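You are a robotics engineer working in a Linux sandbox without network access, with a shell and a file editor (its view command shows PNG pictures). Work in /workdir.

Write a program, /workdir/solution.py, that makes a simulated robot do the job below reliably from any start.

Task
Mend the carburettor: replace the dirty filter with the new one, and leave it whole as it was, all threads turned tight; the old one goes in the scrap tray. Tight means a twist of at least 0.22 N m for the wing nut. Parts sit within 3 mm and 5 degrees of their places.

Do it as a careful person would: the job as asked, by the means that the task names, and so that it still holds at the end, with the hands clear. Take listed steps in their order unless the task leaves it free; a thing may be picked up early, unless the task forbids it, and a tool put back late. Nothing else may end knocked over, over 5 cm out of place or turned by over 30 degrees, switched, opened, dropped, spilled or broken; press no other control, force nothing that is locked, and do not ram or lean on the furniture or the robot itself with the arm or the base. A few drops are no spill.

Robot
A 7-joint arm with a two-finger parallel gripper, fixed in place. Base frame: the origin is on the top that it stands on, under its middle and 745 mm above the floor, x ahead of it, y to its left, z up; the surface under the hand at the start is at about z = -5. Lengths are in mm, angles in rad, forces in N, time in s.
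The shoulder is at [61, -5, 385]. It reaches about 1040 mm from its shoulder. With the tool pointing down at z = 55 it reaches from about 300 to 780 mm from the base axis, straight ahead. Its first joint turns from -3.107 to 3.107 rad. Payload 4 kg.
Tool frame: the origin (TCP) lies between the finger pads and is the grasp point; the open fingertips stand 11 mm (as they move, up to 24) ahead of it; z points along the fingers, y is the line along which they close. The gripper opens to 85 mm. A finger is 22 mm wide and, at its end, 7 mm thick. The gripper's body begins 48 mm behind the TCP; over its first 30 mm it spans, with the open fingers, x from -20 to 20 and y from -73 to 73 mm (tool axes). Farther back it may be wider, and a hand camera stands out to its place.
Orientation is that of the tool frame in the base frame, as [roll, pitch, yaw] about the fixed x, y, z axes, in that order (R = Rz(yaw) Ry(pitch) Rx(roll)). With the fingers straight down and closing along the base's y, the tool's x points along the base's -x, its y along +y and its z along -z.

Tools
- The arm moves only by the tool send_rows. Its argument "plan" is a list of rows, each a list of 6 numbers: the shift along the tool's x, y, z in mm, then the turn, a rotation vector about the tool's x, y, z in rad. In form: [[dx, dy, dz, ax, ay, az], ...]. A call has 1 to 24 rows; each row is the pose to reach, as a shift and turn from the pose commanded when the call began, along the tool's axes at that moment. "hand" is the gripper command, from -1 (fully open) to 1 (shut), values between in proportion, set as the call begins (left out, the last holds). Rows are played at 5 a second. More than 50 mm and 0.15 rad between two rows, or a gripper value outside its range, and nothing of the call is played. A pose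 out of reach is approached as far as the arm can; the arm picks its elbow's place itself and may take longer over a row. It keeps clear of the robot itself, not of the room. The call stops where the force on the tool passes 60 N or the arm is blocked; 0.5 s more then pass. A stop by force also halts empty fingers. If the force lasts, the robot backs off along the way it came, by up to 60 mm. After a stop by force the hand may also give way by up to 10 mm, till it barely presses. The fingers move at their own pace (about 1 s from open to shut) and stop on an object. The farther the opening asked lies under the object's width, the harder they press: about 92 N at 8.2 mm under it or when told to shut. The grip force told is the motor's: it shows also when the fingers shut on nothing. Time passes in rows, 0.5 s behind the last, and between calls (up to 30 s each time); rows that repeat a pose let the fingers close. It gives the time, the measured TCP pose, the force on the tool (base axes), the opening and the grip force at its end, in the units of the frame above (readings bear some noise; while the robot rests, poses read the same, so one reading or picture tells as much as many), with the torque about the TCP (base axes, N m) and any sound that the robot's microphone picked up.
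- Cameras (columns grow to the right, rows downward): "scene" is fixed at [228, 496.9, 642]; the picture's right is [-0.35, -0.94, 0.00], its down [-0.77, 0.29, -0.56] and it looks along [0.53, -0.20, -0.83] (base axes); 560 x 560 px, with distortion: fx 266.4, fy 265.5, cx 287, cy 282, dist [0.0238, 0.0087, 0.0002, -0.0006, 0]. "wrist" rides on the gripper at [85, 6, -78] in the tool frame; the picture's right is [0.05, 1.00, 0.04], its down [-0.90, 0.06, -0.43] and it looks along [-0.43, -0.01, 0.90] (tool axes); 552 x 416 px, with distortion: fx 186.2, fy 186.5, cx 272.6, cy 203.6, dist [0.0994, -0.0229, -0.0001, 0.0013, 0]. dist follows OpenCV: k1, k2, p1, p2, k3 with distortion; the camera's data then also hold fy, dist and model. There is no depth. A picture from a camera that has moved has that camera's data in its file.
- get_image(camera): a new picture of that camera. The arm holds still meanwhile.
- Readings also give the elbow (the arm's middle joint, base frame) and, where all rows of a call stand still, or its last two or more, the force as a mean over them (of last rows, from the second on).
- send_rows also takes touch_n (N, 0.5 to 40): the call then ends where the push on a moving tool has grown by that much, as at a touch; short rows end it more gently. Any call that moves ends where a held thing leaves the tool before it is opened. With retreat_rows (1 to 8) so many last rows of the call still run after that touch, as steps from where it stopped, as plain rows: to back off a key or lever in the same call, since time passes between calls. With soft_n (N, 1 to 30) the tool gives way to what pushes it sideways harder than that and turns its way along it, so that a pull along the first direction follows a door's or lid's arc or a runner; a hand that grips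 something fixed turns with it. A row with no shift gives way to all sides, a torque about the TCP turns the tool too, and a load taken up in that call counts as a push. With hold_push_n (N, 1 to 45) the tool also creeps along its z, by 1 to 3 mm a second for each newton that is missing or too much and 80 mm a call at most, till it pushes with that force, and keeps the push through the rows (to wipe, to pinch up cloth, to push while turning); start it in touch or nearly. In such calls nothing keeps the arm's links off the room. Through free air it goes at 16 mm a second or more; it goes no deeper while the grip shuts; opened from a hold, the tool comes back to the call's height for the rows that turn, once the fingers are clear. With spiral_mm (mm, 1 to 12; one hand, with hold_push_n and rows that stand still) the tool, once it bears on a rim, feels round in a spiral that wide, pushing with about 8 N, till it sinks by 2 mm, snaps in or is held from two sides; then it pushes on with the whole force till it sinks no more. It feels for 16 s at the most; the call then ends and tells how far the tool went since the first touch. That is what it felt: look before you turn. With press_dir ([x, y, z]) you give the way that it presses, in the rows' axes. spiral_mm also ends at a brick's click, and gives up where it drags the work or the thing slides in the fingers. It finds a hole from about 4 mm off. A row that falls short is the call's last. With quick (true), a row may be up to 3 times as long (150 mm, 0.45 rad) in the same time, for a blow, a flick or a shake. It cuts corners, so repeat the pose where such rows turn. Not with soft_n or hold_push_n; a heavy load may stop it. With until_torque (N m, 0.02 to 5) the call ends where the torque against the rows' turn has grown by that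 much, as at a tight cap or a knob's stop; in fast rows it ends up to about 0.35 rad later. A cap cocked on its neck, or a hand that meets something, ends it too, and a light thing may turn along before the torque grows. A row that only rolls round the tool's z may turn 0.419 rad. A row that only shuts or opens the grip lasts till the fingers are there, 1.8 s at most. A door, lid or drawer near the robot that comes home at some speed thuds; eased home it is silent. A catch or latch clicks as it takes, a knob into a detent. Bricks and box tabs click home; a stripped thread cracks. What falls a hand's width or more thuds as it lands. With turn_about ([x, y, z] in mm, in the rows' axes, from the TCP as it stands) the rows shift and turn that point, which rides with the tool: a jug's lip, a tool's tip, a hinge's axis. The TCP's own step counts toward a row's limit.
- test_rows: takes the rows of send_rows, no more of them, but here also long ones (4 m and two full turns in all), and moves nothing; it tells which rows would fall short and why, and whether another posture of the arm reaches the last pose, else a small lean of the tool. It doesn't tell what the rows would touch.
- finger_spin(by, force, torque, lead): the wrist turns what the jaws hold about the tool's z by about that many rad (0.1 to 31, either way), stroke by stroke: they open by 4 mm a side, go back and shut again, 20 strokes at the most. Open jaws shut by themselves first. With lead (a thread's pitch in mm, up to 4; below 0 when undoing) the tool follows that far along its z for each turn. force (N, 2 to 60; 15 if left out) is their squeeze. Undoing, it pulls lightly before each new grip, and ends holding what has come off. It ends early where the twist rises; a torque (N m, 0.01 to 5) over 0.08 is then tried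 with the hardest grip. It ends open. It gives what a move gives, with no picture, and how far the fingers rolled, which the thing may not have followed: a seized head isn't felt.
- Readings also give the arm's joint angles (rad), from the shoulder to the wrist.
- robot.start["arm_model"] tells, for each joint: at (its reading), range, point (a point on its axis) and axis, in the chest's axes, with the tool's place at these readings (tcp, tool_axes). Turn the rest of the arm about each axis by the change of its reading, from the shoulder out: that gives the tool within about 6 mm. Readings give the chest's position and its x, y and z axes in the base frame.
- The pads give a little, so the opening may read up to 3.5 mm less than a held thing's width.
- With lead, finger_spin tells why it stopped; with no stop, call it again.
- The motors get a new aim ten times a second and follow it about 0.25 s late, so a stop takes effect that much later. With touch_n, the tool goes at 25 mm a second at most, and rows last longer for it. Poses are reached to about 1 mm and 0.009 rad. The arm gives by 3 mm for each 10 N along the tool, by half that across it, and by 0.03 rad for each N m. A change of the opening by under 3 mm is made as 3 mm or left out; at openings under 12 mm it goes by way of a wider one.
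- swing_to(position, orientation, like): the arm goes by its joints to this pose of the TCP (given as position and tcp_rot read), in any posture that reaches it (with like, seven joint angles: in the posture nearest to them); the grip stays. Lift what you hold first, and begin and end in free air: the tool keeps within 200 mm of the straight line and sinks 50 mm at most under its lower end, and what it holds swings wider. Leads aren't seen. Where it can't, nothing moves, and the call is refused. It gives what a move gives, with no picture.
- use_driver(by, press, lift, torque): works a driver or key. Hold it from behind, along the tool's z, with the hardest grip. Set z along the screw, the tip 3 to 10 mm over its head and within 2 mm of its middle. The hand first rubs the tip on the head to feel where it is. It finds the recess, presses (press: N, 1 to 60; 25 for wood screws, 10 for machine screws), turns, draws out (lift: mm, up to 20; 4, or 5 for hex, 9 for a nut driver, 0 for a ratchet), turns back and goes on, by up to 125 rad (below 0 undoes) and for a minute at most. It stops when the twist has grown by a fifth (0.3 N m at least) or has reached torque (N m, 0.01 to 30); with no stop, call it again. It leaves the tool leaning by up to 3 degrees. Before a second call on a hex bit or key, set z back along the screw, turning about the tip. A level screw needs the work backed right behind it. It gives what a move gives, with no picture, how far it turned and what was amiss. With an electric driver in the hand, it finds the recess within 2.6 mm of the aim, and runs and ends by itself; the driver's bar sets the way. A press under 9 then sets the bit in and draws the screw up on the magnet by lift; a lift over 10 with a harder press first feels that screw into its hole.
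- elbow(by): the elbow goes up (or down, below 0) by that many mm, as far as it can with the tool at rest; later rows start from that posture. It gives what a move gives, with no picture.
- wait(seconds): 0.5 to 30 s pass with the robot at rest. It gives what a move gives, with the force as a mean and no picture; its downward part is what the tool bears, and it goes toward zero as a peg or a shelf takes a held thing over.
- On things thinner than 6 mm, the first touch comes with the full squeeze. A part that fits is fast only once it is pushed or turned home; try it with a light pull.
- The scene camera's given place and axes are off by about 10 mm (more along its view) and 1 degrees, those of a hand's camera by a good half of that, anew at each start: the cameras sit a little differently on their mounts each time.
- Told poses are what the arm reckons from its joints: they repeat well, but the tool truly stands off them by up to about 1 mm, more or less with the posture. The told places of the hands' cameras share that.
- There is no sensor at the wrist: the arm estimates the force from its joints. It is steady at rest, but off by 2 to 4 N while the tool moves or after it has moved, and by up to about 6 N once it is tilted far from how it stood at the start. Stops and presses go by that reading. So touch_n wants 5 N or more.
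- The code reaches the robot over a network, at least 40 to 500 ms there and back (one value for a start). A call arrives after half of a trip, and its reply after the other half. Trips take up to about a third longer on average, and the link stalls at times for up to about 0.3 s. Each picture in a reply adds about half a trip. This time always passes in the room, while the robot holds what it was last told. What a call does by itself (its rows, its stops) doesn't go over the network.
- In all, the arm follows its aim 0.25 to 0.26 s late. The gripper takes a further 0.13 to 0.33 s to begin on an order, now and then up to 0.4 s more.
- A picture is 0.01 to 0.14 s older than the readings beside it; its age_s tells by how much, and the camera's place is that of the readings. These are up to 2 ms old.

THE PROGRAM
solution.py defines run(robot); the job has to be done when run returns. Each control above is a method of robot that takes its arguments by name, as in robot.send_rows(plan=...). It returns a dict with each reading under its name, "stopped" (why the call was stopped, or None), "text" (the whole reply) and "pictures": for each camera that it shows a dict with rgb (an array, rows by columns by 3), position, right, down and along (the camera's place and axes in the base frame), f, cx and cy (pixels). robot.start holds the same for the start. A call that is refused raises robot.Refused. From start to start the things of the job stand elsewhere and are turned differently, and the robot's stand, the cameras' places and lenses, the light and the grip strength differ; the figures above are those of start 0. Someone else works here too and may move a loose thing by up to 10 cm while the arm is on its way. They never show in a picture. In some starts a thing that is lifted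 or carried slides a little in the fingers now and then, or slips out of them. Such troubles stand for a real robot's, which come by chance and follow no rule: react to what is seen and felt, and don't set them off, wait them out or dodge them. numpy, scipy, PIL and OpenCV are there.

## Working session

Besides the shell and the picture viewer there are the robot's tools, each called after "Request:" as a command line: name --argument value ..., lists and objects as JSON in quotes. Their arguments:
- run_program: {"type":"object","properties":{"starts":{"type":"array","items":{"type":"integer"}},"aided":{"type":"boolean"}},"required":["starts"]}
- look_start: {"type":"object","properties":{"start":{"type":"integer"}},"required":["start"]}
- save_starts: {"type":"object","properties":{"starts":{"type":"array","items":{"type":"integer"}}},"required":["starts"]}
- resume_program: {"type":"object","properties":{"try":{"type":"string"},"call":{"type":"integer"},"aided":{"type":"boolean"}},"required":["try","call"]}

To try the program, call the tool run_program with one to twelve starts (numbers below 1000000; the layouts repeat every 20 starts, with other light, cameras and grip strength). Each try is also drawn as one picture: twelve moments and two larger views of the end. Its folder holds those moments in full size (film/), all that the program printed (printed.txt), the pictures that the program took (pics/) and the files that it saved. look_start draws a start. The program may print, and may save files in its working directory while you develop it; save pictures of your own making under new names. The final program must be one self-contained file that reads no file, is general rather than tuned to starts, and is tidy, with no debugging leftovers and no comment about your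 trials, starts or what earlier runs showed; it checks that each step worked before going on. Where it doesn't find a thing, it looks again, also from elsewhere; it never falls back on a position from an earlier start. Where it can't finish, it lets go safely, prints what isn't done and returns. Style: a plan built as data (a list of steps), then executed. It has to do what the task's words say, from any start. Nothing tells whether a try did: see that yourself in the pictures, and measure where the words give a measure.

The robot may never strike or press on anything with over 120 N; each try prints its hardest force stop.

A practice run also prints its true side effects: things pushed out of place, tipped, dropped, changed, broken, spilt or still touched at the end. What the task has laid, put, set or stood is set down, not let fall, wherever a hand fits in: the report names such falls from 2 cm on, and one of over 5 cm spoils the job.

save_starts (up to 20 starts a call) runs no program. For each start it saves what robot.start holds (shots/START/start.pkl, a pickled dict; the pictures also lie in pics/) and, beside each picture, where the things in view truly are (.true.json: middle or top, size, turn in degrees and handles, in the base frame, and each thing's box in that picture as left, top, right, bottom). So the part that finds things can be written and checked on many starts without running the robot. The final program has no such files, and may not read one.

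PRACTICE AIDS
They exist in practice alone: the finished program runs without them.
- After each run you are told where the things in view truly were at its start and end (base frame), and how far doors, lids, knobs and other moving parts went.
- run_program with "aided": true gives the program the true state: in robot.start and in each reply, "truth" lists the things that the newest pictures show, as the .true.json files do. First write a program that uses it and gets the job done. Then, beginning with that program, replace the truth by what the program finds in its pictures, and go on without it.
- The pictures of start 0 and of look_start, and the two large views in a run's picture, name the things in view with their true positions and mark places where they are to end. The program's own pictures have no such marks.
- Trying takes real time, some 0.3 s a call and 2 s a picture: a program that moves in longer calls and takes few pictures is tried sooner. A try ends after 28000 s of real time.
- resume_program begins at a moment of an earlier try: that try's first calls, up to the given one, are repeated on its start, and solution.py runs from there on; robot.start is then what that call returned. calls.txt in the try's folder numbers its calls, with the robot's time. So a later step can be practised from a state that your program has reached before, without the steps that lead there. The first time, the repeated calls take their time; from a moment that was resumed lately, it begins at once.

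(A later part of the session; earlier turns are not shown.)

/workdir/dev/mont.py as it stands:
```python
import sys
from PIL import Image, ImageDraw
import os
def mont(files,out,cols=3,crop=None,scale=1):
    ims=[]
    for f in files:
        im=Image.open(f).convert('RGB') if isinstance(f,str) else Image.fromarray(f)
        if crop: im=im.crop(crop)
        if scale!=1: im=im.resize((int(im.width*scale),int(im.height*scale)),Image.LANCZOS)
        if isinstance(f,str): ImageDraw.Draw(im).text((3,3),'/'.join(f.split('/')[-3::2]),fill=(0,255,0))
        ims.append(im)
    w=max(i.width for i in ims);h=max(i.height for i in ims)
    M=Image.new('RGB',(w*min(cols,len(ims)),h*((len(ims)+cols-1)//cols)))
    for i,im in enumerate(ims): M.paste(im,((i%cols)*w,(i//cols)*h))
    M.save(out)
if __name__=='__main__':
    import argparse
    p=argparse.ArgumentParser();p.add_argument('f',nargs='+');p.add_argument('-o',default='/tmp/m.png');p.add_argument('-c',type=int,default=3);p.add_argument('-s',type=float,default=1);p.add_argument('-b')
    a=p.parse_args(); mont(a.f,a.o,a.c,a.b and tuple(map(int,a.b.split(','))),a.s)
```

View /tmp/m.png

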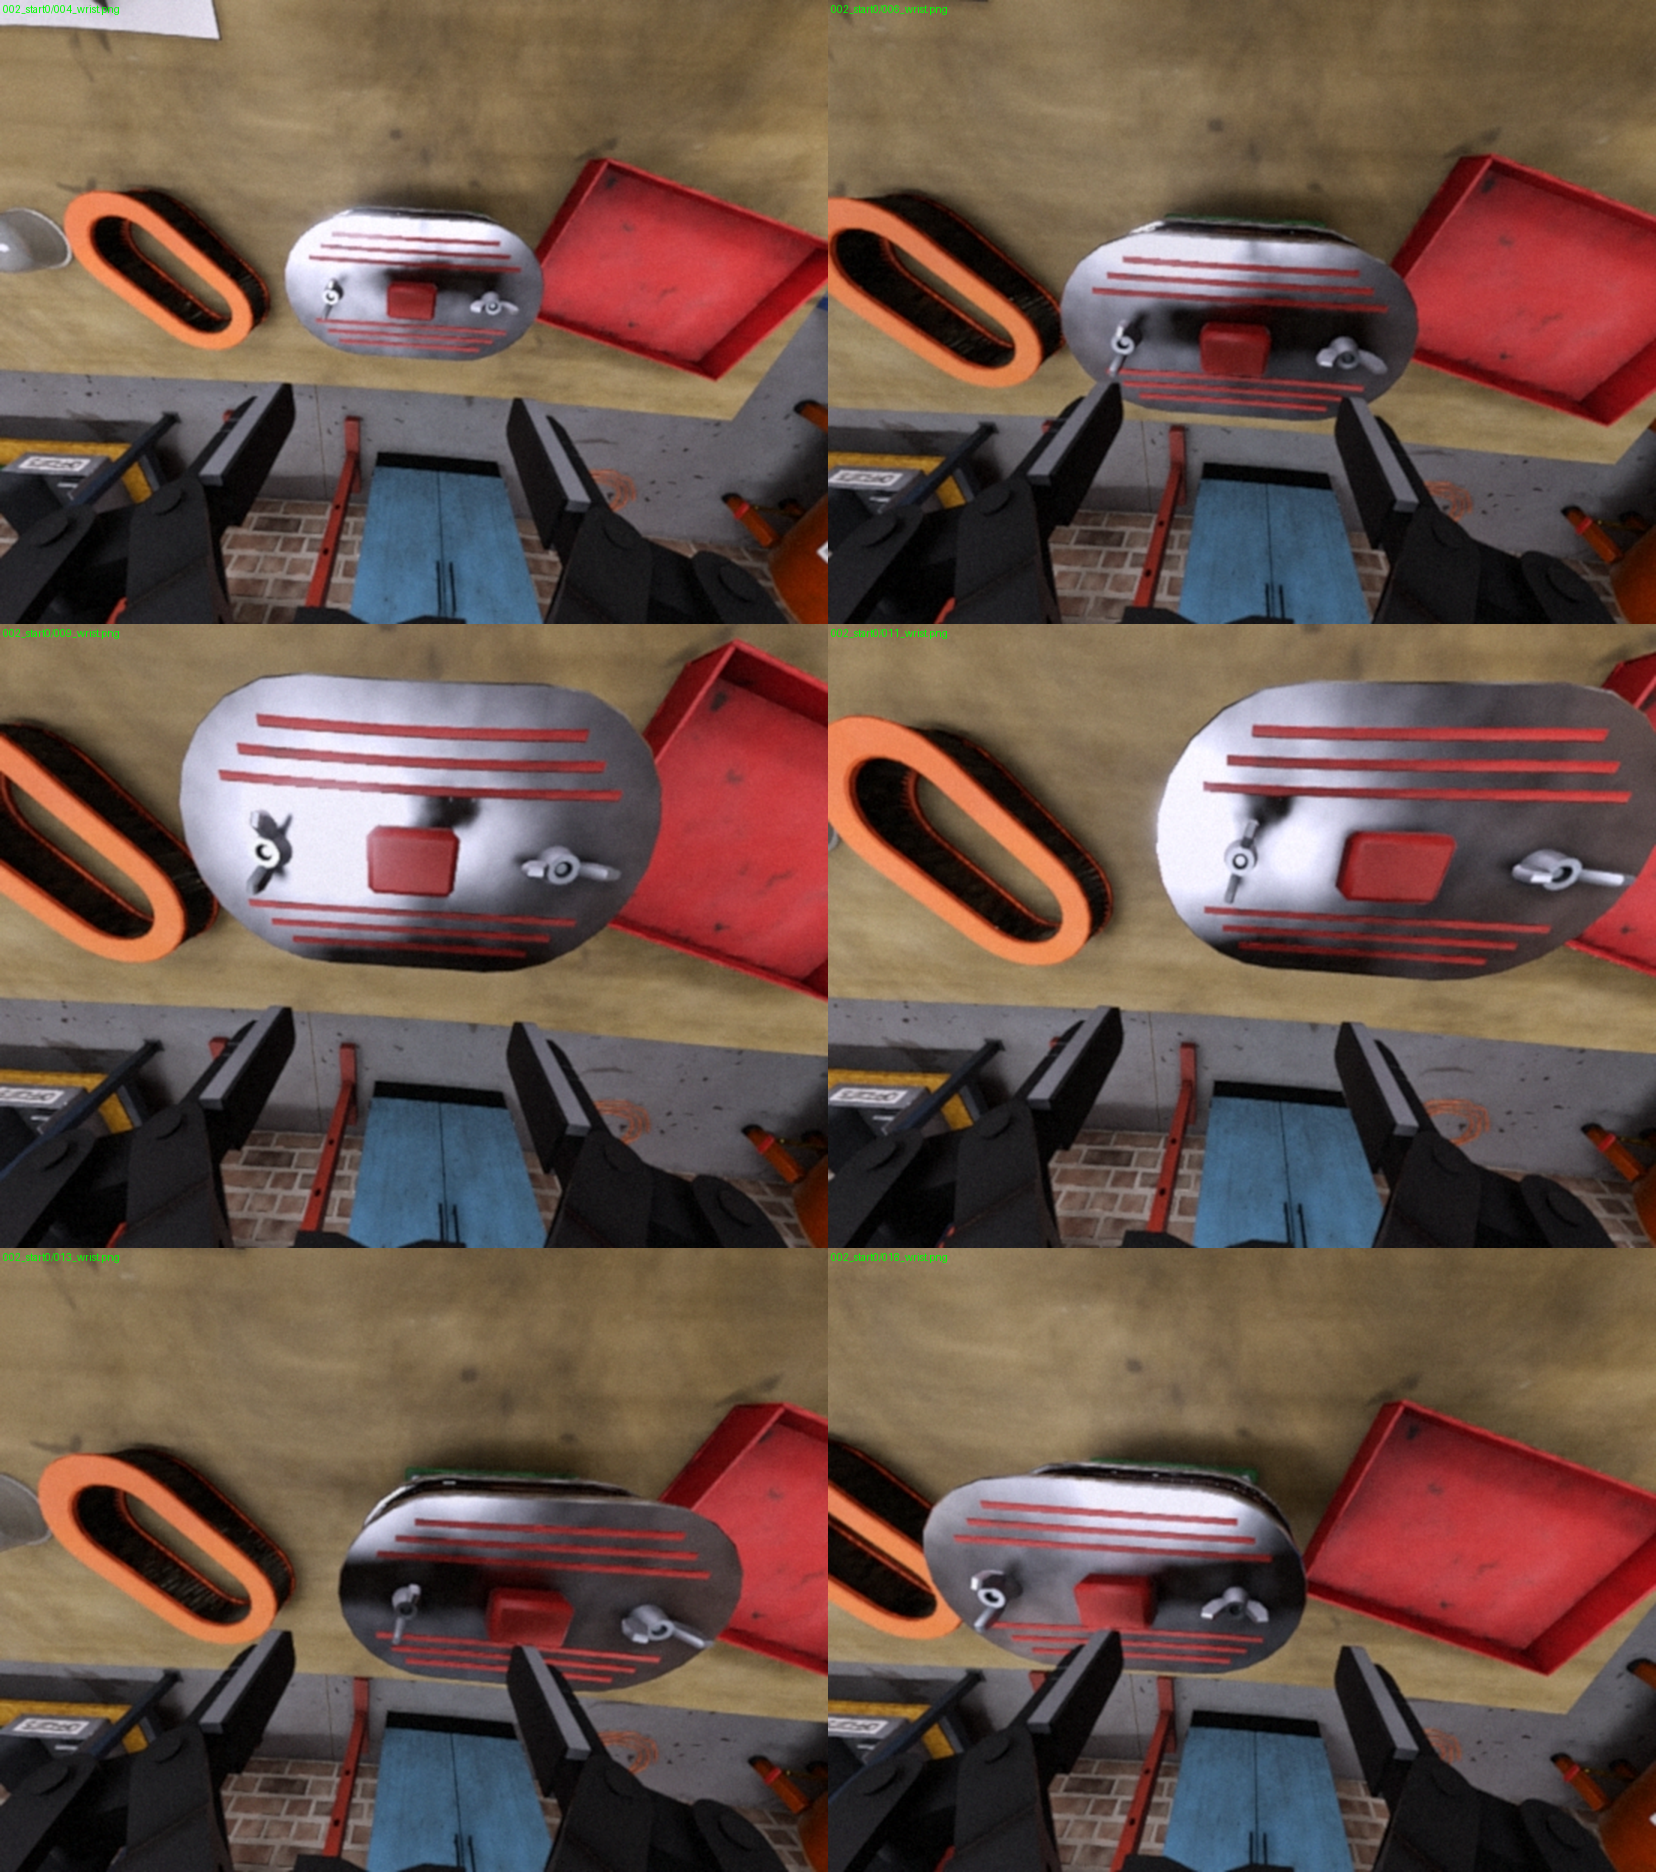

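```bash
cd /workdir && cat > dev/lib0.py <<'E'
import numpy as np, pickle, json
from scipy.spatial.transform import Rotation as Rot
np.set_printoptions(precision=2,suppress=True,linewidth=200)
PI=np.pi
def wrap(a,period=2*PI): return (a+period/2)%period-period/2
def rz(a): return Rot.from_euler('z',a).as_matrix()
def unit(a): return np.array([np.cos(a),np.sin(a),0.])
Z=np.array([0,0,1.])
def down(yaw, tilt=0.0, roll=0.0):
    return rz(yaw)@np.diag([1.,-1,-1])@Rot.from_rotvec([roll,tilt,0]).as_matrix()
def heading(R): return np.arctan2(R[1,0]+R[0,1],R[0,0]-R[1,1])
def azim(p): return np.arctan2(p[1],p[0]-60)
def H(w): return float(np.clip(1-2*w/85.,-1,1))
class Arm:
    def __init__(s,robot):
        s.r=robot; s.take(robot.start); s.log=[]
    def take(s,o):
        s.o=o
        s.p=np.array(o['position'],float); s.R=Rot.from_euler('xyz',o['tcp_rot']).as_matrix(); s.q=o['joint angles']
        return o
    def say(s,tag,tr=None):
        o=s.o
        extra=[l for l in o['text'].split('\n') if not l.startswith(('chest','elbow','time','position','tcp_rot','ft_force','moment','width','grip_force','joint','mean force'))]
        print('##',tag,'t',o['time'],'p',s.p,'yaw %.1f'%np.degrees(heading(s.R)),'tilt',np.degrees(s.R[:2,2]).round(1),'F',o['ft_force'],'M',o['moment'],'w',o['width'],'g',o['grip_force'],'q7',s.q[6],*extra)
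        if tr:
            for t in truth(o,tr): print('      ',t['name'],t['centre'],t['yaw'],t['tilt'],t['foot_top_z'])
    def rows(s,rows,**kw):
        return s.take(s.r.send_rows(plan=[[float(v) for v in r] for r in rows],**kw))
    def go(s,p=None,R=None,step=40,rstep=0.14,hold=0,**kw):
        p=s.p if p is None else np.array(p,float); R=s.R if R is None else R
        while True:
            dy=wrap(heading(R)-heading(s.R)); q=s.q[6]+dy-wrap(azim(p)-azim(s.p))
            if abs(q)>PI and abs(dy)>0.2: dy+=wrap(q)-q
            w=Rot.from_matrix((rz(dy)@s.R).T@R).as_rotvec(); d=s.R.T@(p-s.p)
            n=max(1,int(np.ceil(max(np.linalg.norm(d)/step,(abs(dy)+np.linalg.norm(w))/rstep))))
            m=min(n,22,24-hold)
            rows=[np.r_[d*u,Rot.from_matrix(s.R.T@rz(dy*u)@s.R@Rot.from_rotvec(w*u).as_matrix()).as_rotvec()] for u in np.arange(1,m+1)/n]
            if m==n: rows+= [rows[-1]]*hold
            o=s.rows(rows,**kw)
            if o['stopped'] or m==n: return o
    def fine(s,p,R,n=2):
        s.go(p,R)
        for i in range(n):
            if np.linalg.norm(s.p-p)<0.25: break
            s.go(p,R)
    def hand(s,w): return s.rows([[0]*6],hand=H(w))
    def shot(s,tag,cam='wrist'):
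        o=s.r.get_image(camera=cam)
        s.log.append((tag,o,s.o)); pickle.dump(s.log,open('log.pkl','wb'))
        return o
def truth(o,name):
    return [t for t in o.get('truth',[]) if t['name']==name and 'centre' in t]
E
cat > dev/e2.py <<'E'
def run(robot):
    a=Arm(robot)
    w=robot.start['pictures']['wrist']; cam=a.R.T@(w['position']-a.p); al=a.R.T@w['along']
    lid=truth(robot.start,'air cleaner lid')[0]
    c=np.array(lid['centre']); yaw=np.radians(lid['yaw']-90)
    a.go([c[0],c[1],330],down(yaw)); a.say('above'); print(a.q)
    def view(t,y,tilt,dist,tag):
        R=down(y,tilt); p=t-R@al*dist-R@cam
        a.go(p,R,hold=1); a.say(tag); print(a.q,p); a.shot(tag)
    for dy,tl,ds in ((0,0,150),(0,0.4,170),(PI/2,0,150),(2.8,0,150),(2.8,0.4,170),(0,0,260),(-PI/2,0,150),(-2.8,0,150),(-1,-0.3,170),(1,-0.3,170)):
        view(c,yaw+dy,tl,ds,'cal')
    n=truth(robot.start,'wing nut')[1]; p=np.array(n['centre'])
    a.go(p+[0,0,60],down(yaw)); a.hand(46)
    T=p+[0,0,40]
    for i in range(4):
        a.go(T,down(yaw)); print(a.p-T, a.o['tcp_rot'])
    a.shot('n')
    T=p+[0,0,20]
    for i in range(4):
        a.go(T,down(yaw)); print(a.p-T, a.o['tcp_rot'])
    a.shot('n'); a.say('n','wing nut')
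E
cat dev/lib0.py dev/e2.py > solution.py
```

```text
(no output)
```

Request:
run_program --starts '[0]' --aided true

```text
start 0: the program ran to its end; ended at 46 s after 34 calls; force stops 0; side effects: none; picture: runs/003_start0/film.png
truly, at the start (base frame, mm): new filter middle [766.0, 82.0, 16.0], turned -100.0 degrees; air cleaner lid middle [580.0, 251.0, 116.0], turned 130.0 degrees; wing nut middle [617.0, 207.0, 122.0], turned 25.0 degrees; wing nut middle [542.0, 295.0, 122.0], turned 130.0 degrees; dirty filter middle [580.0, 251.0, 88.0], turned 130.0 degrees; scrap tray top [431.0, 445.0, -1.0], turned 113.0 degrees; carburettor leaflet middle [285.0, 111.0, 127.0], turned 128.0 degrees; scrap tray middle [431.0, 445.0, 10.0], turned 113.0 degrees
truly, at the end (base frame, mm): new filter middle [766.0, 82.0, 16.0], turned -100.0 degrees; air cleaner lid middle [580.0, 251.0, 116.0], turned 130.0 degrees; wing nut middle [617.0, 207.0, 122.0], turned 25.0 degrees; wing nut middle [542.0, 295.0, 122.0], turned 130.0 degrees; dirty filter middle [580.0, 251.0, 88.0], turned 130.0 degrees; scrap tray top [431.0, 445.0, -1.0], turned 113.0 degrees; scrap tray middle [431.0, 445.0, 10.0], turned 113.0 degrees; carburettor leaflet middle [285.0, 111.0, 127.0], turned 128.0 degrees
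tilt [0.3 0.1] F [-0.3, -1.6, 0.7] M [0.25, 0.05, -0.04] w 85.3 g 0.0 q7 0.326
[0.51, 0.808, 0.113, 1.424, -0.103, 0.909, 0.326] [560.27 240.14 173.49]
## cal t 7.3 p [545.6 226.6 180.5] yaw 40.2 tilt [17.  14.1] F [-1.0, -1.3, 1.5] M [0.0, -0.02, -0.06] w 85.3 g 0.0 q7 0.613
[0.288, 0.628, -0.105, 1.922, -0.293, 0.229, 0.613] [545.26 227.24 180.33]
## cal t 11.2 p [591.  231.6 172.8] yaw 129.9 tilt [-0.2  0.2] F [-0.5, -1.1, 0.8] M [0.1, -0.15, -0.05] w 85.3 g 0.1 q7 1.635
[0.223, 0.899, -0.36, 1.293, 0.325, 1.007, 1.635] [590.86 231.27 173.49]
## cal t 13.9 p [601.9 254.4 174. ] yaw -159.4 tilt [0.3 0. ] F [1.1, -0.4, 1.1] M [0.03, 0.14, 0.01] w 85.3 g 0.1 q7 2.686
[0.143, 0.997, -0.644, 1.204, 0.599, 1.119, 2.686] [602.23 254.62 173.49]
## cal t 15.9 p [618.7 261.6 180. ] yaw -159.4 tilt [-19.3  -7.1] F [0.2, -0.8, 0.2] M [0.06, -0.03, -0.07] w 85.3 g 0.1 q7 3.016
[0.387, 1.401, -0.543, 0.169, 0.487, 1.957, 3.016] [620.69 261.75 180.33]
## cal t 22.0 p [597.  269.8 274. ] yaw 40.2 tilt [0.1 0.1] F [-0.6, -0.6, 0.8] M [0.13, -0.07, 0.0] w 85.3 g 0.0 q7 0.216
[0.443, 0.798, -0.044, 1.082, 0.033, 1.26, 0.216] [597.21 269.45 272.87]
## cal t 25.2 p [568.9 270.3 172.7] yaw -50.3 tilt [ 0.  -0.1] F [0.8, -0.8, 1.4] M [0.14, 0.08, -0.11] w 85.3 g 0.0 q7 -1.161
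[0.654, 0.867, 0.319, 1.326, -0.288, 0.993, -1.161] [569.14 270.73 173.49]
## cal t 27.9 p [595.  268.8 173.1] yaw -120.1 tilt [ 0.  -0.1] F [0.6, -0.2, 1.4] M [-0.09, -0.12, -0.09] w 85.3 g 0.1 q7 -2.21
[0.754, 0.956, 0.604, 1.232, -0.543, 1.114, -2.21] [594.96 267.84 173.49]
## cal t 31.8 p [590.8 251.4 192.4] yaw -17.4 tilt [-16.1   5.1] F [-1.0, -0.8, 0.5] M [0.0, -0.17, -0.18] w 85.3 g 0.0 q7 -0.567
[0.38, 1.035, 0.094, 0.895, -0.257, 1.461, -0.567] [590.21 252.15 192.18]
## cal t 35.7 p [574.4 260.6 192.9] yaw 97.4 tilt [  2.1 -16.6] F [-0.2, -1.1, 1.8] M [0.22, -0.04, 0.1] w 85.3 g 0.0 q7 0.929
[0.557, 0.932, -0.105, 1.134, 0.363, 1.248, 0.929] [574.71 259.81 192.18]
[ 0.6  0.1 -0.2] [3.142, 0.0, 0.702]
[-0.5  0.5 -0.6] [3.142, 0.0, 0.7]
[ 0.5 -0.7  1.3] [3.141, 0.0, 0.693]
[-0.5 -0.1 -0.7] [3.141, 0.0, 0.702]
[ 0.6  0.6 -0.3] [3.141, 0.0, 0.702]
[-0.1 -0.8  0.5] [3.142, 0.0, 0.693]
[-0.8  0.6 -0.7] [3.142, 0.002, 0.693]
[0.1 0.3 0.4] [-3.142, 0.002, 0.702]
## n t 46.1 p [542.1 295.3 142.4] yaw 40.2 tilt [-0.1 -0.1] F [-0.5, -1.3, 1.4] M [0.07, -0.09, 0.0] w 46.4 g 0.1 q7 0.147
       wing nut [617.0, 207.0, 122.0] 25.0 0 [114.0, 131.0]
       wing nut [542.0, 295.0, 122.0] 130.0 0 [113.0, 130.0]
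```

```bash
cd /workdir && P=runs/003_start0/pics; ls $P/*.png; python3 dev/mont.py $(ls $P/*_wrist.png | tail -12) -c 3 -s 1
```

```text
runs/003_start0/pics/000_scene.png
runs/003_start0/pics/000_wrist.png
runs/003_start0/pics/004_wrist.png
runs/003_start0/pics/006_wrist.png
runs/003_start0/pics/009_wrist.png
runs/003_start0/pics/011_wrist.png
runs/003_start0/pics/013_wrist.png
runs/003_start0/pics/017_wrist.png
runs/003_start0/pics/019_wrist.png
runs/003_start0/pics/022_wrist.png
runs/003_start0/pics/024_wrist.png
runs/003_start0/pics/027_wrist.png
runs/003_start0/pics/035_wrist.png
runs/003_start0/pics/040_wrist.png
```

View /tmp/m.png

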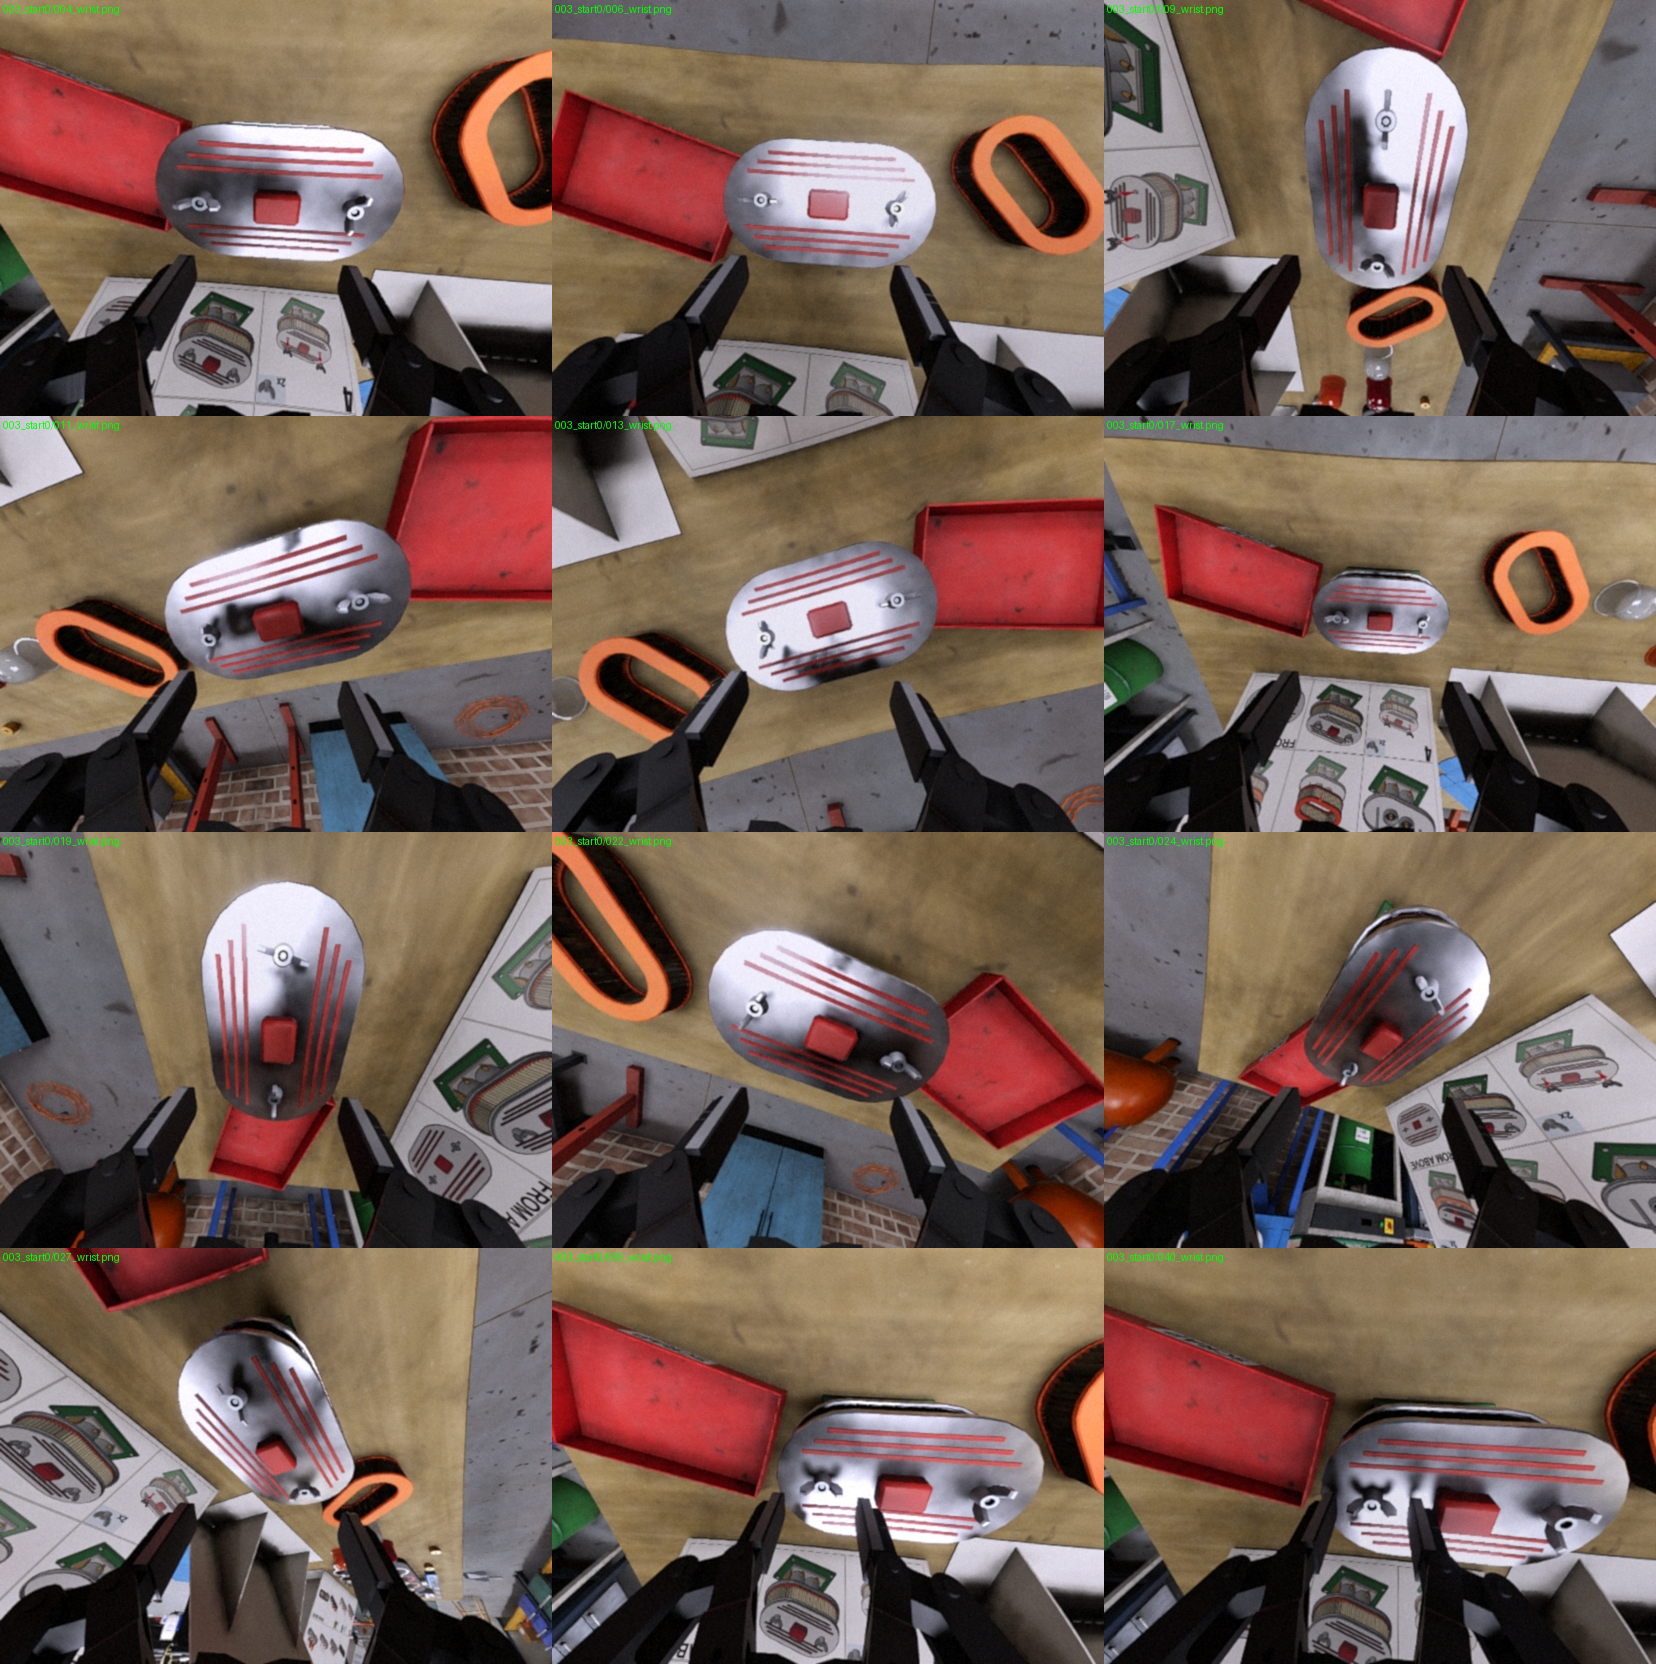

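```bash
cd /workdir && cat > dev/e3.py <<'E'
def run(robot):
    a=Arm(robot)
    a.say('s','wing nut')
    for i in range(2):
        a.rows([[0]*6]*2); print('hold',a.p,a.o['tcp_rot'])
    for i in range(5):
        a.rows([[0.3,0,0,0,0,0]]); print('+',a.p,a.o['tcp_rot'])
    for i in range(5):
        a.rows([[-0.3,0,0,0,0,0]]); print('-',a.p,a.o['tcp_rot'])
    a.go([542,295,139],down(np.radians(40))); a.say('low')
    a.hand(27); a.say('grip','wing nut'); a.shot('g')
    for i in range(8):
        a.rows([[0,0,0,0,0,-0.04]]); a.say('t')
    a.shot('g')
    for i in range(3):
        a.rows([[0,0,-0.06*k,0,0,-0.4*k] for k in (1,2)]); a.say('t'); print(truth(a.shot('g'),'wing nut')[1])
    for i in range(6):
        a.take(robot.finger_spin(by=-6.28,lead=-1.0,force=20)); a.say('spin'); print(truth(a.shot('g'),'wing nut'))
        if 'come' in a.o['text'] or a.o['grip_force']>5: break
E
cat dev/lib0.py dev/e3.py > solution.py
```

```text
(no output)
```

Request:
resume_program --try "runs/003_start0" --call 34 --aided true

```text
start 0: the program ran to its end; ended at 303 s after 42 calls; force stops 0; side effects: none; picture: runs/004_start0/film.png
truly, at the start (base frame, mm): new filter middle [766.0, 82.0, 16.0], turned -100.0 degrees; air cleaner lid middle [580.0, 251.0, 116.0], turned 130.0 degrees; wing nut middle [617.0, 207.0, 122.0], turned 25.0 degrees; wing nut middle [542.0, 295.0, 122.0], turned 130.0 degrees; dirty filter middle [580.0, 251.0, 88.0], turned 130.0 degrees; scrap tray top [431.0, 445.0, -1.0], turned 113.0 degrees; carburettor leaflet middle [285.0, 111.0, 127.0], turned 128.0 degrees; scrap tray middle [431.0, 445.0, 10.0], turned 113.0 degrees
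truly, at the end (base frame, mm): new filter middle [766.0, 82.0, 16.0], turned -100.0 degrees; air cleaner lid middle [580.0, 251.0, 116.0], turned 130.0 degrees; wing nut middle [617.0, 207.0, 122.0], turned 25.0 degrees; wing nut middle [542.0, 295.0, 128.0], turned -74.0 degrees; dirty filter middle [580.0, 251.0, 88.0], turned 130.0 degrees; scrap tray top [431.0, 445.0, -1.0], turned 113.0 degrees; scrap tray middle [431.0, 445.0, 10.0], turned 113.0 degrees; carburettor leaflet middle [285.0, 111.0, 127.0], turned 128.0 degrees
rs rolled: -6.283 strokes: 3
[{'name': 'wing nut', 'centre': [617.0, 207.0, 122.0], 'size': [32.0, 13.0, 17.0], 'yaw': 25.0, 'tilt': 0, 'foot_top_z': [114.0, 131.0]}, {'name': 'wing nut', 'centre': [542.0, 295.0, 123.0], 'size': [32.0, 13.0, 17.0], 'yaw': -75.0, 'tilt': 0, 'foot_top_z': [114.0, 132.0]}]
## spin t 146.0 p [541.7 295.2 142.7] yaw -164.6 tilt [-0. -0.] F [-0.6, -1.2, 0.2] M [0.09, -0.04, -0.05] w 44.6 g 0.6 q7 2.285 fingers rolled: -6.283 strokes: 3
[{'name': 'wing nut', 'centre': [617.0, 207.0, 122.0], 'size': [32.0, 13.0, 17.0], 'yaw': 25.0, 'tilt': 0, 'foot_top_z': [114.0, 131.0]}, {'name': 'wing nut', 'centre': [542.0, 295.0, 124.0], 'size': [32.0, 13.0, 17.0], 'yaw': -75.0, 'tilt': 0, 'foot_top_z': [115.0, 133.0]}]
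## spin t 185.4 p [542.  295.4 144.5] yaw -164.9 tilt [0.3 0.1] F [-0.3, -0.2, 1.1] M [-0.17, 0.0, -0.03] w 44.6 g 0.1 q7 2.311 fingers rolled: -6.283 strokes: 3
[{'name': 'wing nut', 'centre': [617.0, 207.0, 122.0], 'size': [32.0, 13.0, 17.0], 'yaw': 25.0, 'tilt': 0, 'foot_top_z': [114.0, 131.0]}, {'name': 'wing nut', 'centre': [542.0, 295.0, 125.0], 'size': [32.0, 13.0, 17.0], 'yaw': -76.0, 'tilt': 0, 'foot_top_z': [116.0, 134.0]}]
## spin t 224.6 p [541.8 295.2 146.1] yaw -164.8 tilt [0.2 0.7] F [0.3, -0.3, 2.3] M [-0.05, 0.02, -0.14] w 45.4 g 0.1 q7 2.334 fingers rolled: -6.283 strokes: 3
[{'name': 'wing nut', 'centre': [617.0, 207.0, 122.0], 'size': [32.0, 13.0, 17.0], 'yaw': 25.0, 'tilt': 0, 'foot_top_z': [114.0, 131.0]}, {'name': 'wing nut', 'centre': [542.0, 295.0, 126.0], 'size': [32.0, 13.0, 17.0], 'yaw': -75.0, 'tilt': 0, 'foot_top_z': [117.0, 135.0]}]
## spin t 263.7 p [542.2 295.5 147.4] yaw -164.7 tilt [-0.2  0.3] F [-0.4, -1.4, 0.9] M [0.21, 0.01, -0.08] w 45.4 g 0.0 q7 2.354 fingers rolled: -6.283 strokes: 3
[{'name': 'wing nut', 'centre': [617.0, 207.0, 122.0], 'size': [32.0, 13.0, 17.0], 'yaw': 25.0, 'tilt': 0, 'foot_top_z': [114.0, 131.0]}, {'name': 'wing nut', 'centre': [542.0, 295.0, 127.0], 'size': [32.0, 13.0, 17.0], 'yaw': -75.0, 'tilt': 0, 'foot_top_z': [118.0, 136.0]}]
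## spin t 302.4 p [542.  295.5 149.2] yaw -164.4 tilt [-0.6 -0.1] F [0.1, -0.4, 1.0] M [-0.08, 0.03, -0.07] w 45.4 g 0.0 q7 2.368 fingers rolled: -6.283 strokes: 3
[{'name': 'wing nut', 'centre': [617.0, 207.0, 122.0], 'size': [32.0, 13.0, 17.0], 'yaw': 25.0, 'tilt': 0, 'foot_top_z': [114.0, 131.0]}, {'name': 'wing nut', 'centre': [542.0, 295.0, 128.0], 'size': [32.0, 13.0, 17.0], 'yaw': -74.0, 'tilt': 0, 'foot_top_z': [119.0, 137.0]}]
```

```bash
cd /workdir && grep -v "^\[{" runs/004_start0/printed.txt | cut -c1-220 | head -40; P=runs/004_start0/pics; python3 dev/mont.py $(ls $P/*_wrist.png | tail -11) -c 4 -s 3 -b 200,210,340,330
```

```text
## s t 46.1 p [542.2 295.2 142.4] yaw 40.2 tilt [-0.1 -0.1] F [-0.5, -1.3, 1.4] M [0.1, -0.09, -0.01] w 46.4 g 0.0 q7 0.147 taken
       wing nut [617.0, 207.0, 122.0] 25.0 0 [114.0, 131.0]
       wing nut [542.0, 295.0, 122.0] 130.0 0 [113.0, 130.0]
hold [542.2 295.1 142.3] [3.141, 0.002, 0.702]
hold [542.2 295.1 142.3] [3.141, 0.002, 0.702]
+ [542.2 295.1 142.3] [3.141, 0.002, 0.702]
+ [542.2 295.1 142.3] [3.141, 0.002, 0.702]
+ [543.4 294.9 142.3] [3.141, 0.002, 0.702]
+ [543.4 295.9 142.2] [3.141, 0.002, 0.702]
+ [543.4 295.9 142.1] [3.141, 0.002, 0.702]
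- [543.5 295.9 142.2] [3.141, 0.002, 0.702]
- [543.5 295.9 142.2] [3.141, 0.002, 0.702]
- [543.2 294.9 142.1] [3.141, 0.002, 0.702]
- [543.1 295.  142. ] [3.141, 0.002, 0.702]
- [542.1 295.3 142.2] [3.141, 0.002, 0.702]
## low t 56.6 p [542.  294.1 138.8] yaw 40.2 tilt [-0.1 -0.1] F [-1.1, -1.1, 1.1] M [0.1, -0.09, 0.08] w 46.4 g 0.0 q7 0.148
## grip t 58.5 p [541.2 294.6 139.2] yaw 40.2 tilt [-0.2 -0.1] F [-3.6, -0.6, 1.0] M [0.04, 0.02, 0.07] w 31.7 g 34.6 q7 0.148
       wing nut [617.0, 207.0, 122.0] 25.0 0 [114.0, 131.0]
       wing nut [542.0, 295.0, 122.0] 130.0 0 [113.0, 130.0]
## t t 59.4 p [541.3 294.6 139.2] yaw 41.9 tilt [-0.1 -0. ] F [-3.7, -0.5, 0.5] M [0.11, -0.19, -0.16] w 31.7 g 35.2 q7 0.173
## t t 60.2 p [541.2 294.6 139.2] yaw 44.1 tilt [-0.  0.] F [-3.5, -0.8, 0.0] M [0.45, 0.01, -0.27] w 31.7 g 34.6 q7 0.202
## t t 61.0 p [541.3 294.5 139.2] yaw 46.5 tilt [ 0. -0.] F [-3.8, -0.1, 2.3] M [0.05, -0.12, -0.21] w 31.7 g 34.4 q7 0.237
## t t 61.7 p [541.3 294.5 139.2] yaw 48.7 tilt [-0.1 -0. ] F [-2.5, -1.0, 3.2] M [0.22, 0.13, -0.33] w 31.7 g 34.4 q7 0.267
## t t 62.5 p [541.3 294.5 139.2] yaw 51.3 tilt [-0.1  0.1] F [-3.4, -0.9, 3.0] M [0.1, -0.09, -0.18] w 31.7 g 34.9 q7 0.304
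## t t 63.3 p [541.4 294.5 139.2] yaw 53.5 tilt [-0.1 -0. ] F [-3.6, -1.0, 1.2] M [0.14, -0.04, -0.09] w 31.7 g 34.8 q7 0.335
## t t 64.0 p [541.4 294.4 139.2] yaw 55.9 tilt [-0.1 -0. ] F [-4.0, -0.6, 2.5] M [0.14, -0.01, -0.1] w 31.7 g 34.5 q7 0.368
## t t 64.8 p [541.5 294.4 139.2] yaw 58.3 tilt [-0.1 -0. ] F [-2.9, -1.0, 2.1] M [0.26, -0.03, -0.18] w 31.7 g 34.6 q7 0.403
## t t 66.1 p [542.1 294.4 139.2] yaw 104.5 tilt [ 0.3 -0.2] F [0.4, -1.0, 0.8] M [0.17, 0.17, 0.04] w 31.7 g 34.9 q7 0.822
{'name': 'wing nut', 'centre': [542.0, 295.0, 122.0], 'size': [32.0, 13.0, 17.0], 'yaw': -166.0, 'tilt': 0, 'foot_top_z': [113.0, 131.0]}
## t t 67.3 p [542.6 294.9 139.3] yaw 150.3 tilt [0.4 0. ] F [-0.5, 1.3, 1.6] M [-0.06, 0.0, 0.04] w 31.7 g 35.1 q7 1.361
{'name': 'wing nut', 'centre': [542.0, 295.0, 122.0], 'size': [32.0, 13.0, 17.0], 'yaw': -120.0, 'tilt': 0, 'foot_top_z': [113.0, 131.0]}
## t t 68.8 p [542.6 295.7 139.5] yaw -164.3 tilt [0.2 0.3] F [0.2, 1.9, 1.1] M [0.23, 0.01, -0.01] w 31.7 g 35.2 q7 2.117
{'name': 'wing nut', 'centre': [542.0, 295.0, 122.0], 'size': [32.0, 13.0, 17.0], 'yaw': -74.0, 'tilt': 0, 'foot_top_z': [113.0, 131.0]}
## spin t 107.5 p [542.2 295.3 140.2] yaw -164.2 tilt [-0.1  0.4] F [-0.5, -0.8, 0.9] M [0.07, -0.05, 0.05] w 45.4 g 0.0 q7 2.225 fingers rolled: -6.283 strokes: 3
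## spin t 146.0 p [541.7 295.2 142.7] yaw -164.6 tilt [-0. -0.] F [-0.6, -1.2, 0.2] M [0.09, -0.04, -0.05] w 44.6 g 0.6 q7 2.285 fingers rolled: -6.283 strokes: 3
## spin t 185.4 p [542.  295.4 144.5] yaw -164.9 tilt [0.3 0.1] F [-0.3, -0.2, 1.1] M [-0.17, 0.0, -0.03] w 44.6 g 0.1 q7 2.311 fingers rolled: -6.283 strokes: 3
## spin t 224.6 p [541.8 295.2 146.1] yaw -164.8 tilt [0.2 0.7] F [0.3, -0.3, 2.3] M [-0.05, 0.02, -0.14] w 45.4 g 0.1 q7 2.334 fingers rolled: -6.283 strokes: 3
## spin t 263.7 p [542.2 295.5 147.4] yaw -164.7 tilt [-0.2  0.3] F [-0.4, -1.4, 0.9] M [0.21, 0.01, -0.08] w 45.4 g 0.0 q7 2.354 fingers rolled: -6.283 strokes: 3
## spin t 302.4 p [542.  295.5 149.2] yaw -164.4 tilt [-0.6 -0.1] F [0.1, -0.4, 1.0] M [-0.08, 0.03, -0.07] w 45.4 g 0.0 q7 2.368 fingers rolled: -6.283 strokes: 3
```

View /tmp/m.png

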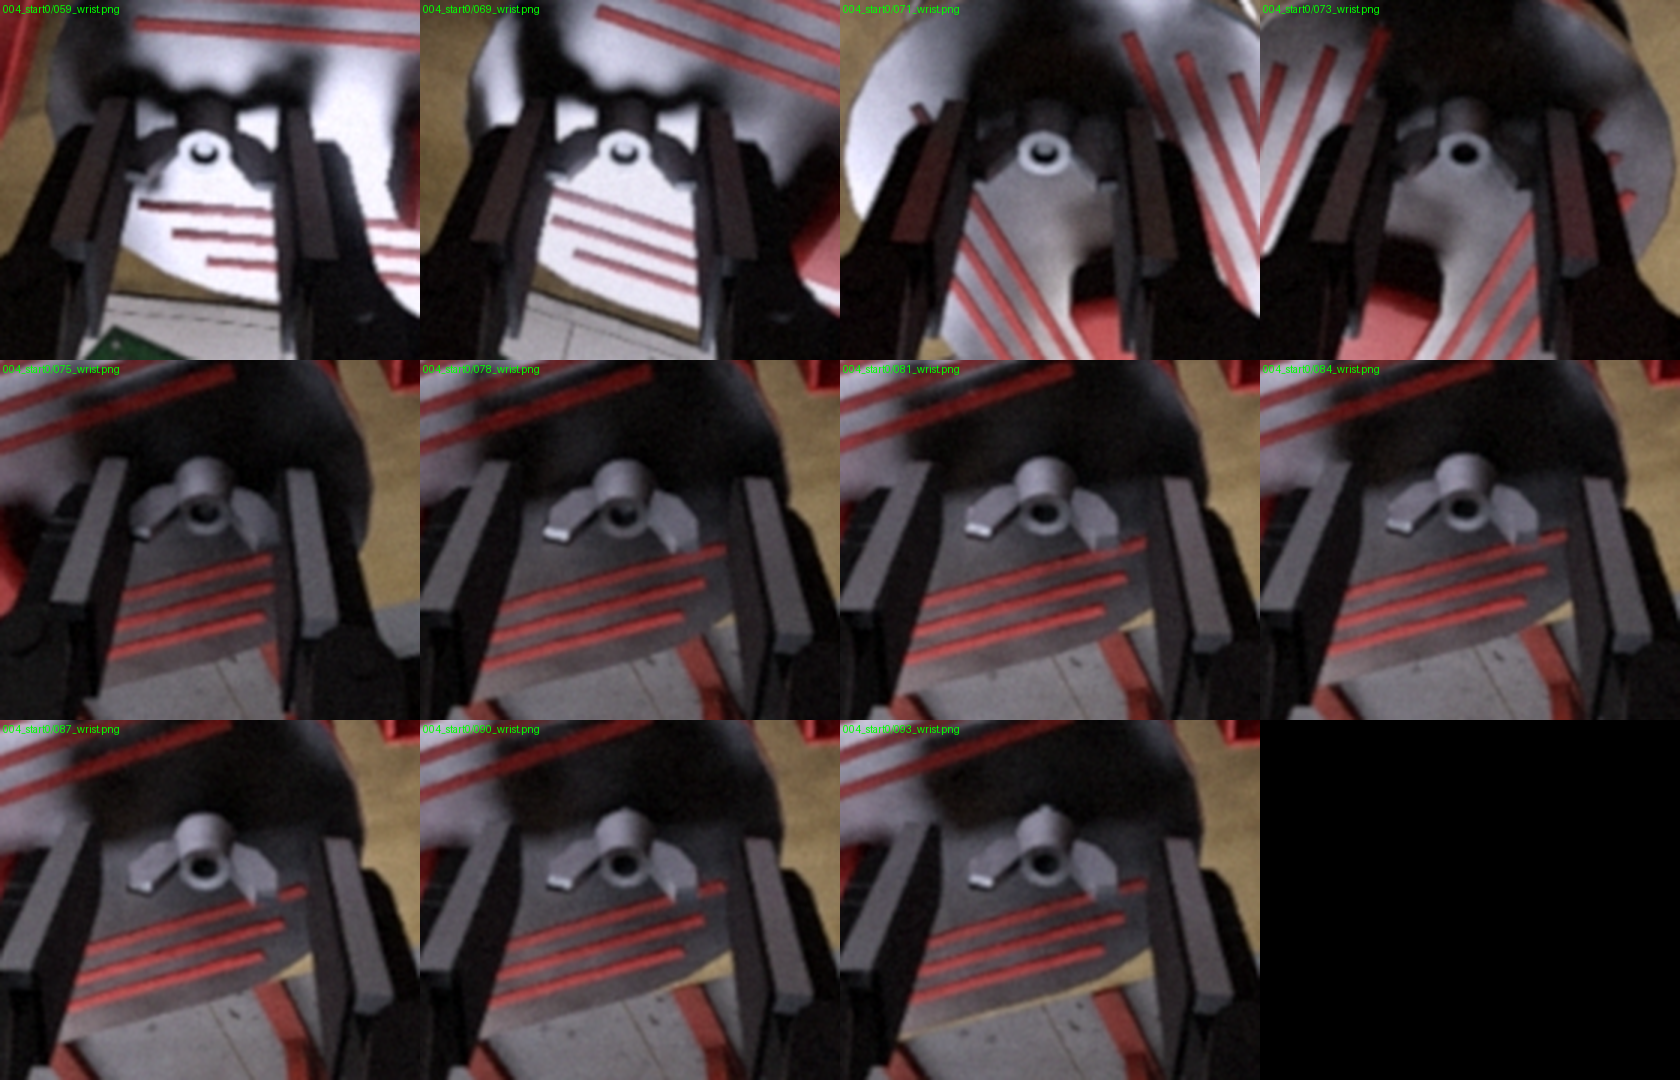

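```bash
cd /workdir && tail -3 runs/004_start0/calls.txt; cat > dev/e4.py <<'E'
def roll(a,ang,dz=0,rs=0.4,**kw):
    n=int(np.ceil(abs(ang)/rs))
    return a.rows([[0,0,dz*k/n,0,0,ang*k/n] for k in range(1,n+1)],**kw)
def nut(a,i=1):
    t=truth(a.shot('g'),'wing nut')
    for n in t: print('     nut',n['centre'],n['yaw'],n['tilt'],n['foot_top_z'])
def run(robot):
    a=Arm(robot)
    a.go([542,295,145],down(np.radians(-164.3)))
    for i in range(9):
        roll(a,PI,hand=H(44)); a.say('back')
        a.hand(26); a.say('grip')
        roll(a,-PI,-0.5); a.say('turned')
        z=a.p[2]
        a.rows([[0,0,-1.5,0,0,0],[0,0,-3,0,0,0],[0,0,-3,0,0,0]]); a.say('pull'); nut(a)
        if a.o['ft_force'][2]>-3: break
        a.rows([[0,0,3,0,0,0]]); a.hand(44)
    a.rows([[0,0,-5,0,0,0],[0,0,-10,0,0,0]],touch_n=8); a.say('up'); nut(a)
    a.rows([[0,0,-10,0,0,0]],touch_n=8); a.say('up'); nut(a)
E
cat dev/lib0.py dev/e4.py > solution.py
```

```text
74 263.7 s get_image
75 302.4 s finger_spin
76 302.5 s get_image
```

Request:
resume_program --try "runs/004_start0" --call 76 --aided true

```text
start 0: the program ran to its end; ended at 315 s after 10 calls; force stops 0; side effects: af nut1 is still touched; picture: runs/005_start0/film.png
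truly, at the start (base frame, mm): new filter middle [766.0, 82.0, 16.0], turned -100.0 degrees; air cleaner lid middle [580.0, 251.0, 116.0], turned 130.0 degrees; wing nut middle [617.0, 207.0, 122.0], turned 25.0 degrees; wing nut middle [542.0, 295.0, 122.0], turned 130.0 degrees; dirty filter middle [580.0, 251.0, 88.0], turned 130.0 degrees; scrap tray top [431.0, 445.0, -1.0], turned 113.0 degrees; carburettor leaflet middle [285.0, 111.0, 127.0], turned 128.0 degrees; scrap tray middle [431.0, 445.0, 10.0], turned 113.0 degrees
truly, at the end (base frame, mm): new filter middle [766.0, 82.0, 16.0], turned -100.0 degrees; air cleaner lid middle [580.0, 251.0, 116.0], turned 130.0 degrees; wing nut middle [617.0, 207.0, 122.0], turned 25.0 degrees; wing nut middle [542.0, 295.0, 152.0], turned 105.0 degrees; dirty filter middle [580.0, 251.0, 88.0], turned 130.0 degrees; scrap tray top [431.0, 445.0, -1.0], turned 113.0 degrees; scrap tray middle [431.0, 445.0, 10.0], turned 113.0 degrees; carburettor leaflet middle [285.0, 111.0, 127.0], turned 128.0 degrees
## back t 306.3 p [542.4 295.4 145.6] yaw 15.3 tilt [ 0.1 -0.4] F [0.1, -1.1, 0.0] M [0.11, 0.01, -0.05] w 45.4 g 0.2 q7 0.236
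## grip t 308.4 p [541.6 295.3 145.5] yaw 15.8 tilt [-0.1 -0.2] F [-1.4, -1.5, 1.3] M [0.22, 0.23, -0.04] w 31.7 g 43.7 q7 0.244
## turned t 311.4 p [542.8 295.3 145.8] yaw -164.4 tilt [-0.3 -0.2] F [-0.5, -1.3, 1.4] M [0.28, 0.03, -0.08] w 31.7 g 44.4 q7 2.286
## pull t 312.5 p [542.4 295.2 148.2] yaw -164.5 tilt [-0.1 -0.1] F [0.3, -0.1, 0.5] M [-0.08, 0.15, -0.11] w 31.7 g 43.5 q7 2.285
     nut [617.0, 207.0, 122.0] 25.0 0 [114.0, 131.0]
     nut [542.0, 295.0, 131.0] 105.0 1 [122.0, 140.0]
## up t 313.6 p [541.7 295.5 158.9] yaw -164.6 tilt [-0.1 -0.1] F [-0.6, -0.7, 1.2] M [0.11, -0.13, -0.13] w 31.7 g 43.5 q7 2.292
     nut [617.0, 207.0, 122.0] 25.0 0 [114.0, 131.0]
     nut [542.0, 295.0, 142.0] 105.0 1 [133.0, 151.0]
## up t 314.7 p [542.2 295.5 168.9] yaw -164.5 tilt [-0.1 -0.1] F [0.2, -2.1, -0.4] M [0.25, 0.0, -0.16] w 31.7 g 44.2 q7 2.3
     nut [617.0, 207.0, 122.0] 25.0 0 [114.0, 131.0]
     nut [542.0, 295.0, 152.0] 105.0 1 [143.0, 161.0]
```

```bash
cd /workdir && tail -1 runs/005_start0/calls.txt; cat >> dev/lib0.py <<'E'
def roll(a,ang,dz=0,rs=0.4,**kw):
    n=int(np.ceil(abs(ang)/rs))
    return a.rows([[0,0,dz*k/n,0,0,ang*k/n] for k in range(1,n+1)],**kw)
def nut(a,name='wing nut',first=0):
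    t=truth(a.shot('g'),name)
    for n in t[first:]: print('     ',name,n['centre'],n['yaw'],n['tilt'],n['foot_top_z'])
def dz(a,d,step=5,**kw):
    n=int(np.ceil(abs(d)/step))
    return a.rows([[0,0,d*k/n,0,0,0] for k in range(1,n+1)],**kw)
E
cat > dev/e5.py <<'E'
def run(robot):
    a=Arm(robot)
    R=down(np.radians(130))
    for off in ([0,0],[1,0],[1,1],[2,0],[0,-2],[3,0]):
        print('=== off',off)
        a.go([542+off[0],295+off[1],156],R); a.go([542+off[0],295+off[1],154],R); a.say('above'); nut(a,first=1)
        dz(a,14,1,touch_n=6); a.say('touch'); nut(a,first=1)
        roll(a,PI,0.5,hold_push_n=6); a.say('turn'); nut(a,first=1)
        dz(a,-6,2,touch_n=14); a.say('pull'); nut(a,first=1)
        if a.o['ft_force'][2]<-3:
            dz(a,2); roll(a,-PI-0.5,-0.5); a.say('undo')
        dz(a,-10,2,touch_n=10); a.say('up'); nut(a,first=1)
E
cat dev/lib0.py dev/e5.py > solution.py
```

```text
86 314.8 s get_image
```

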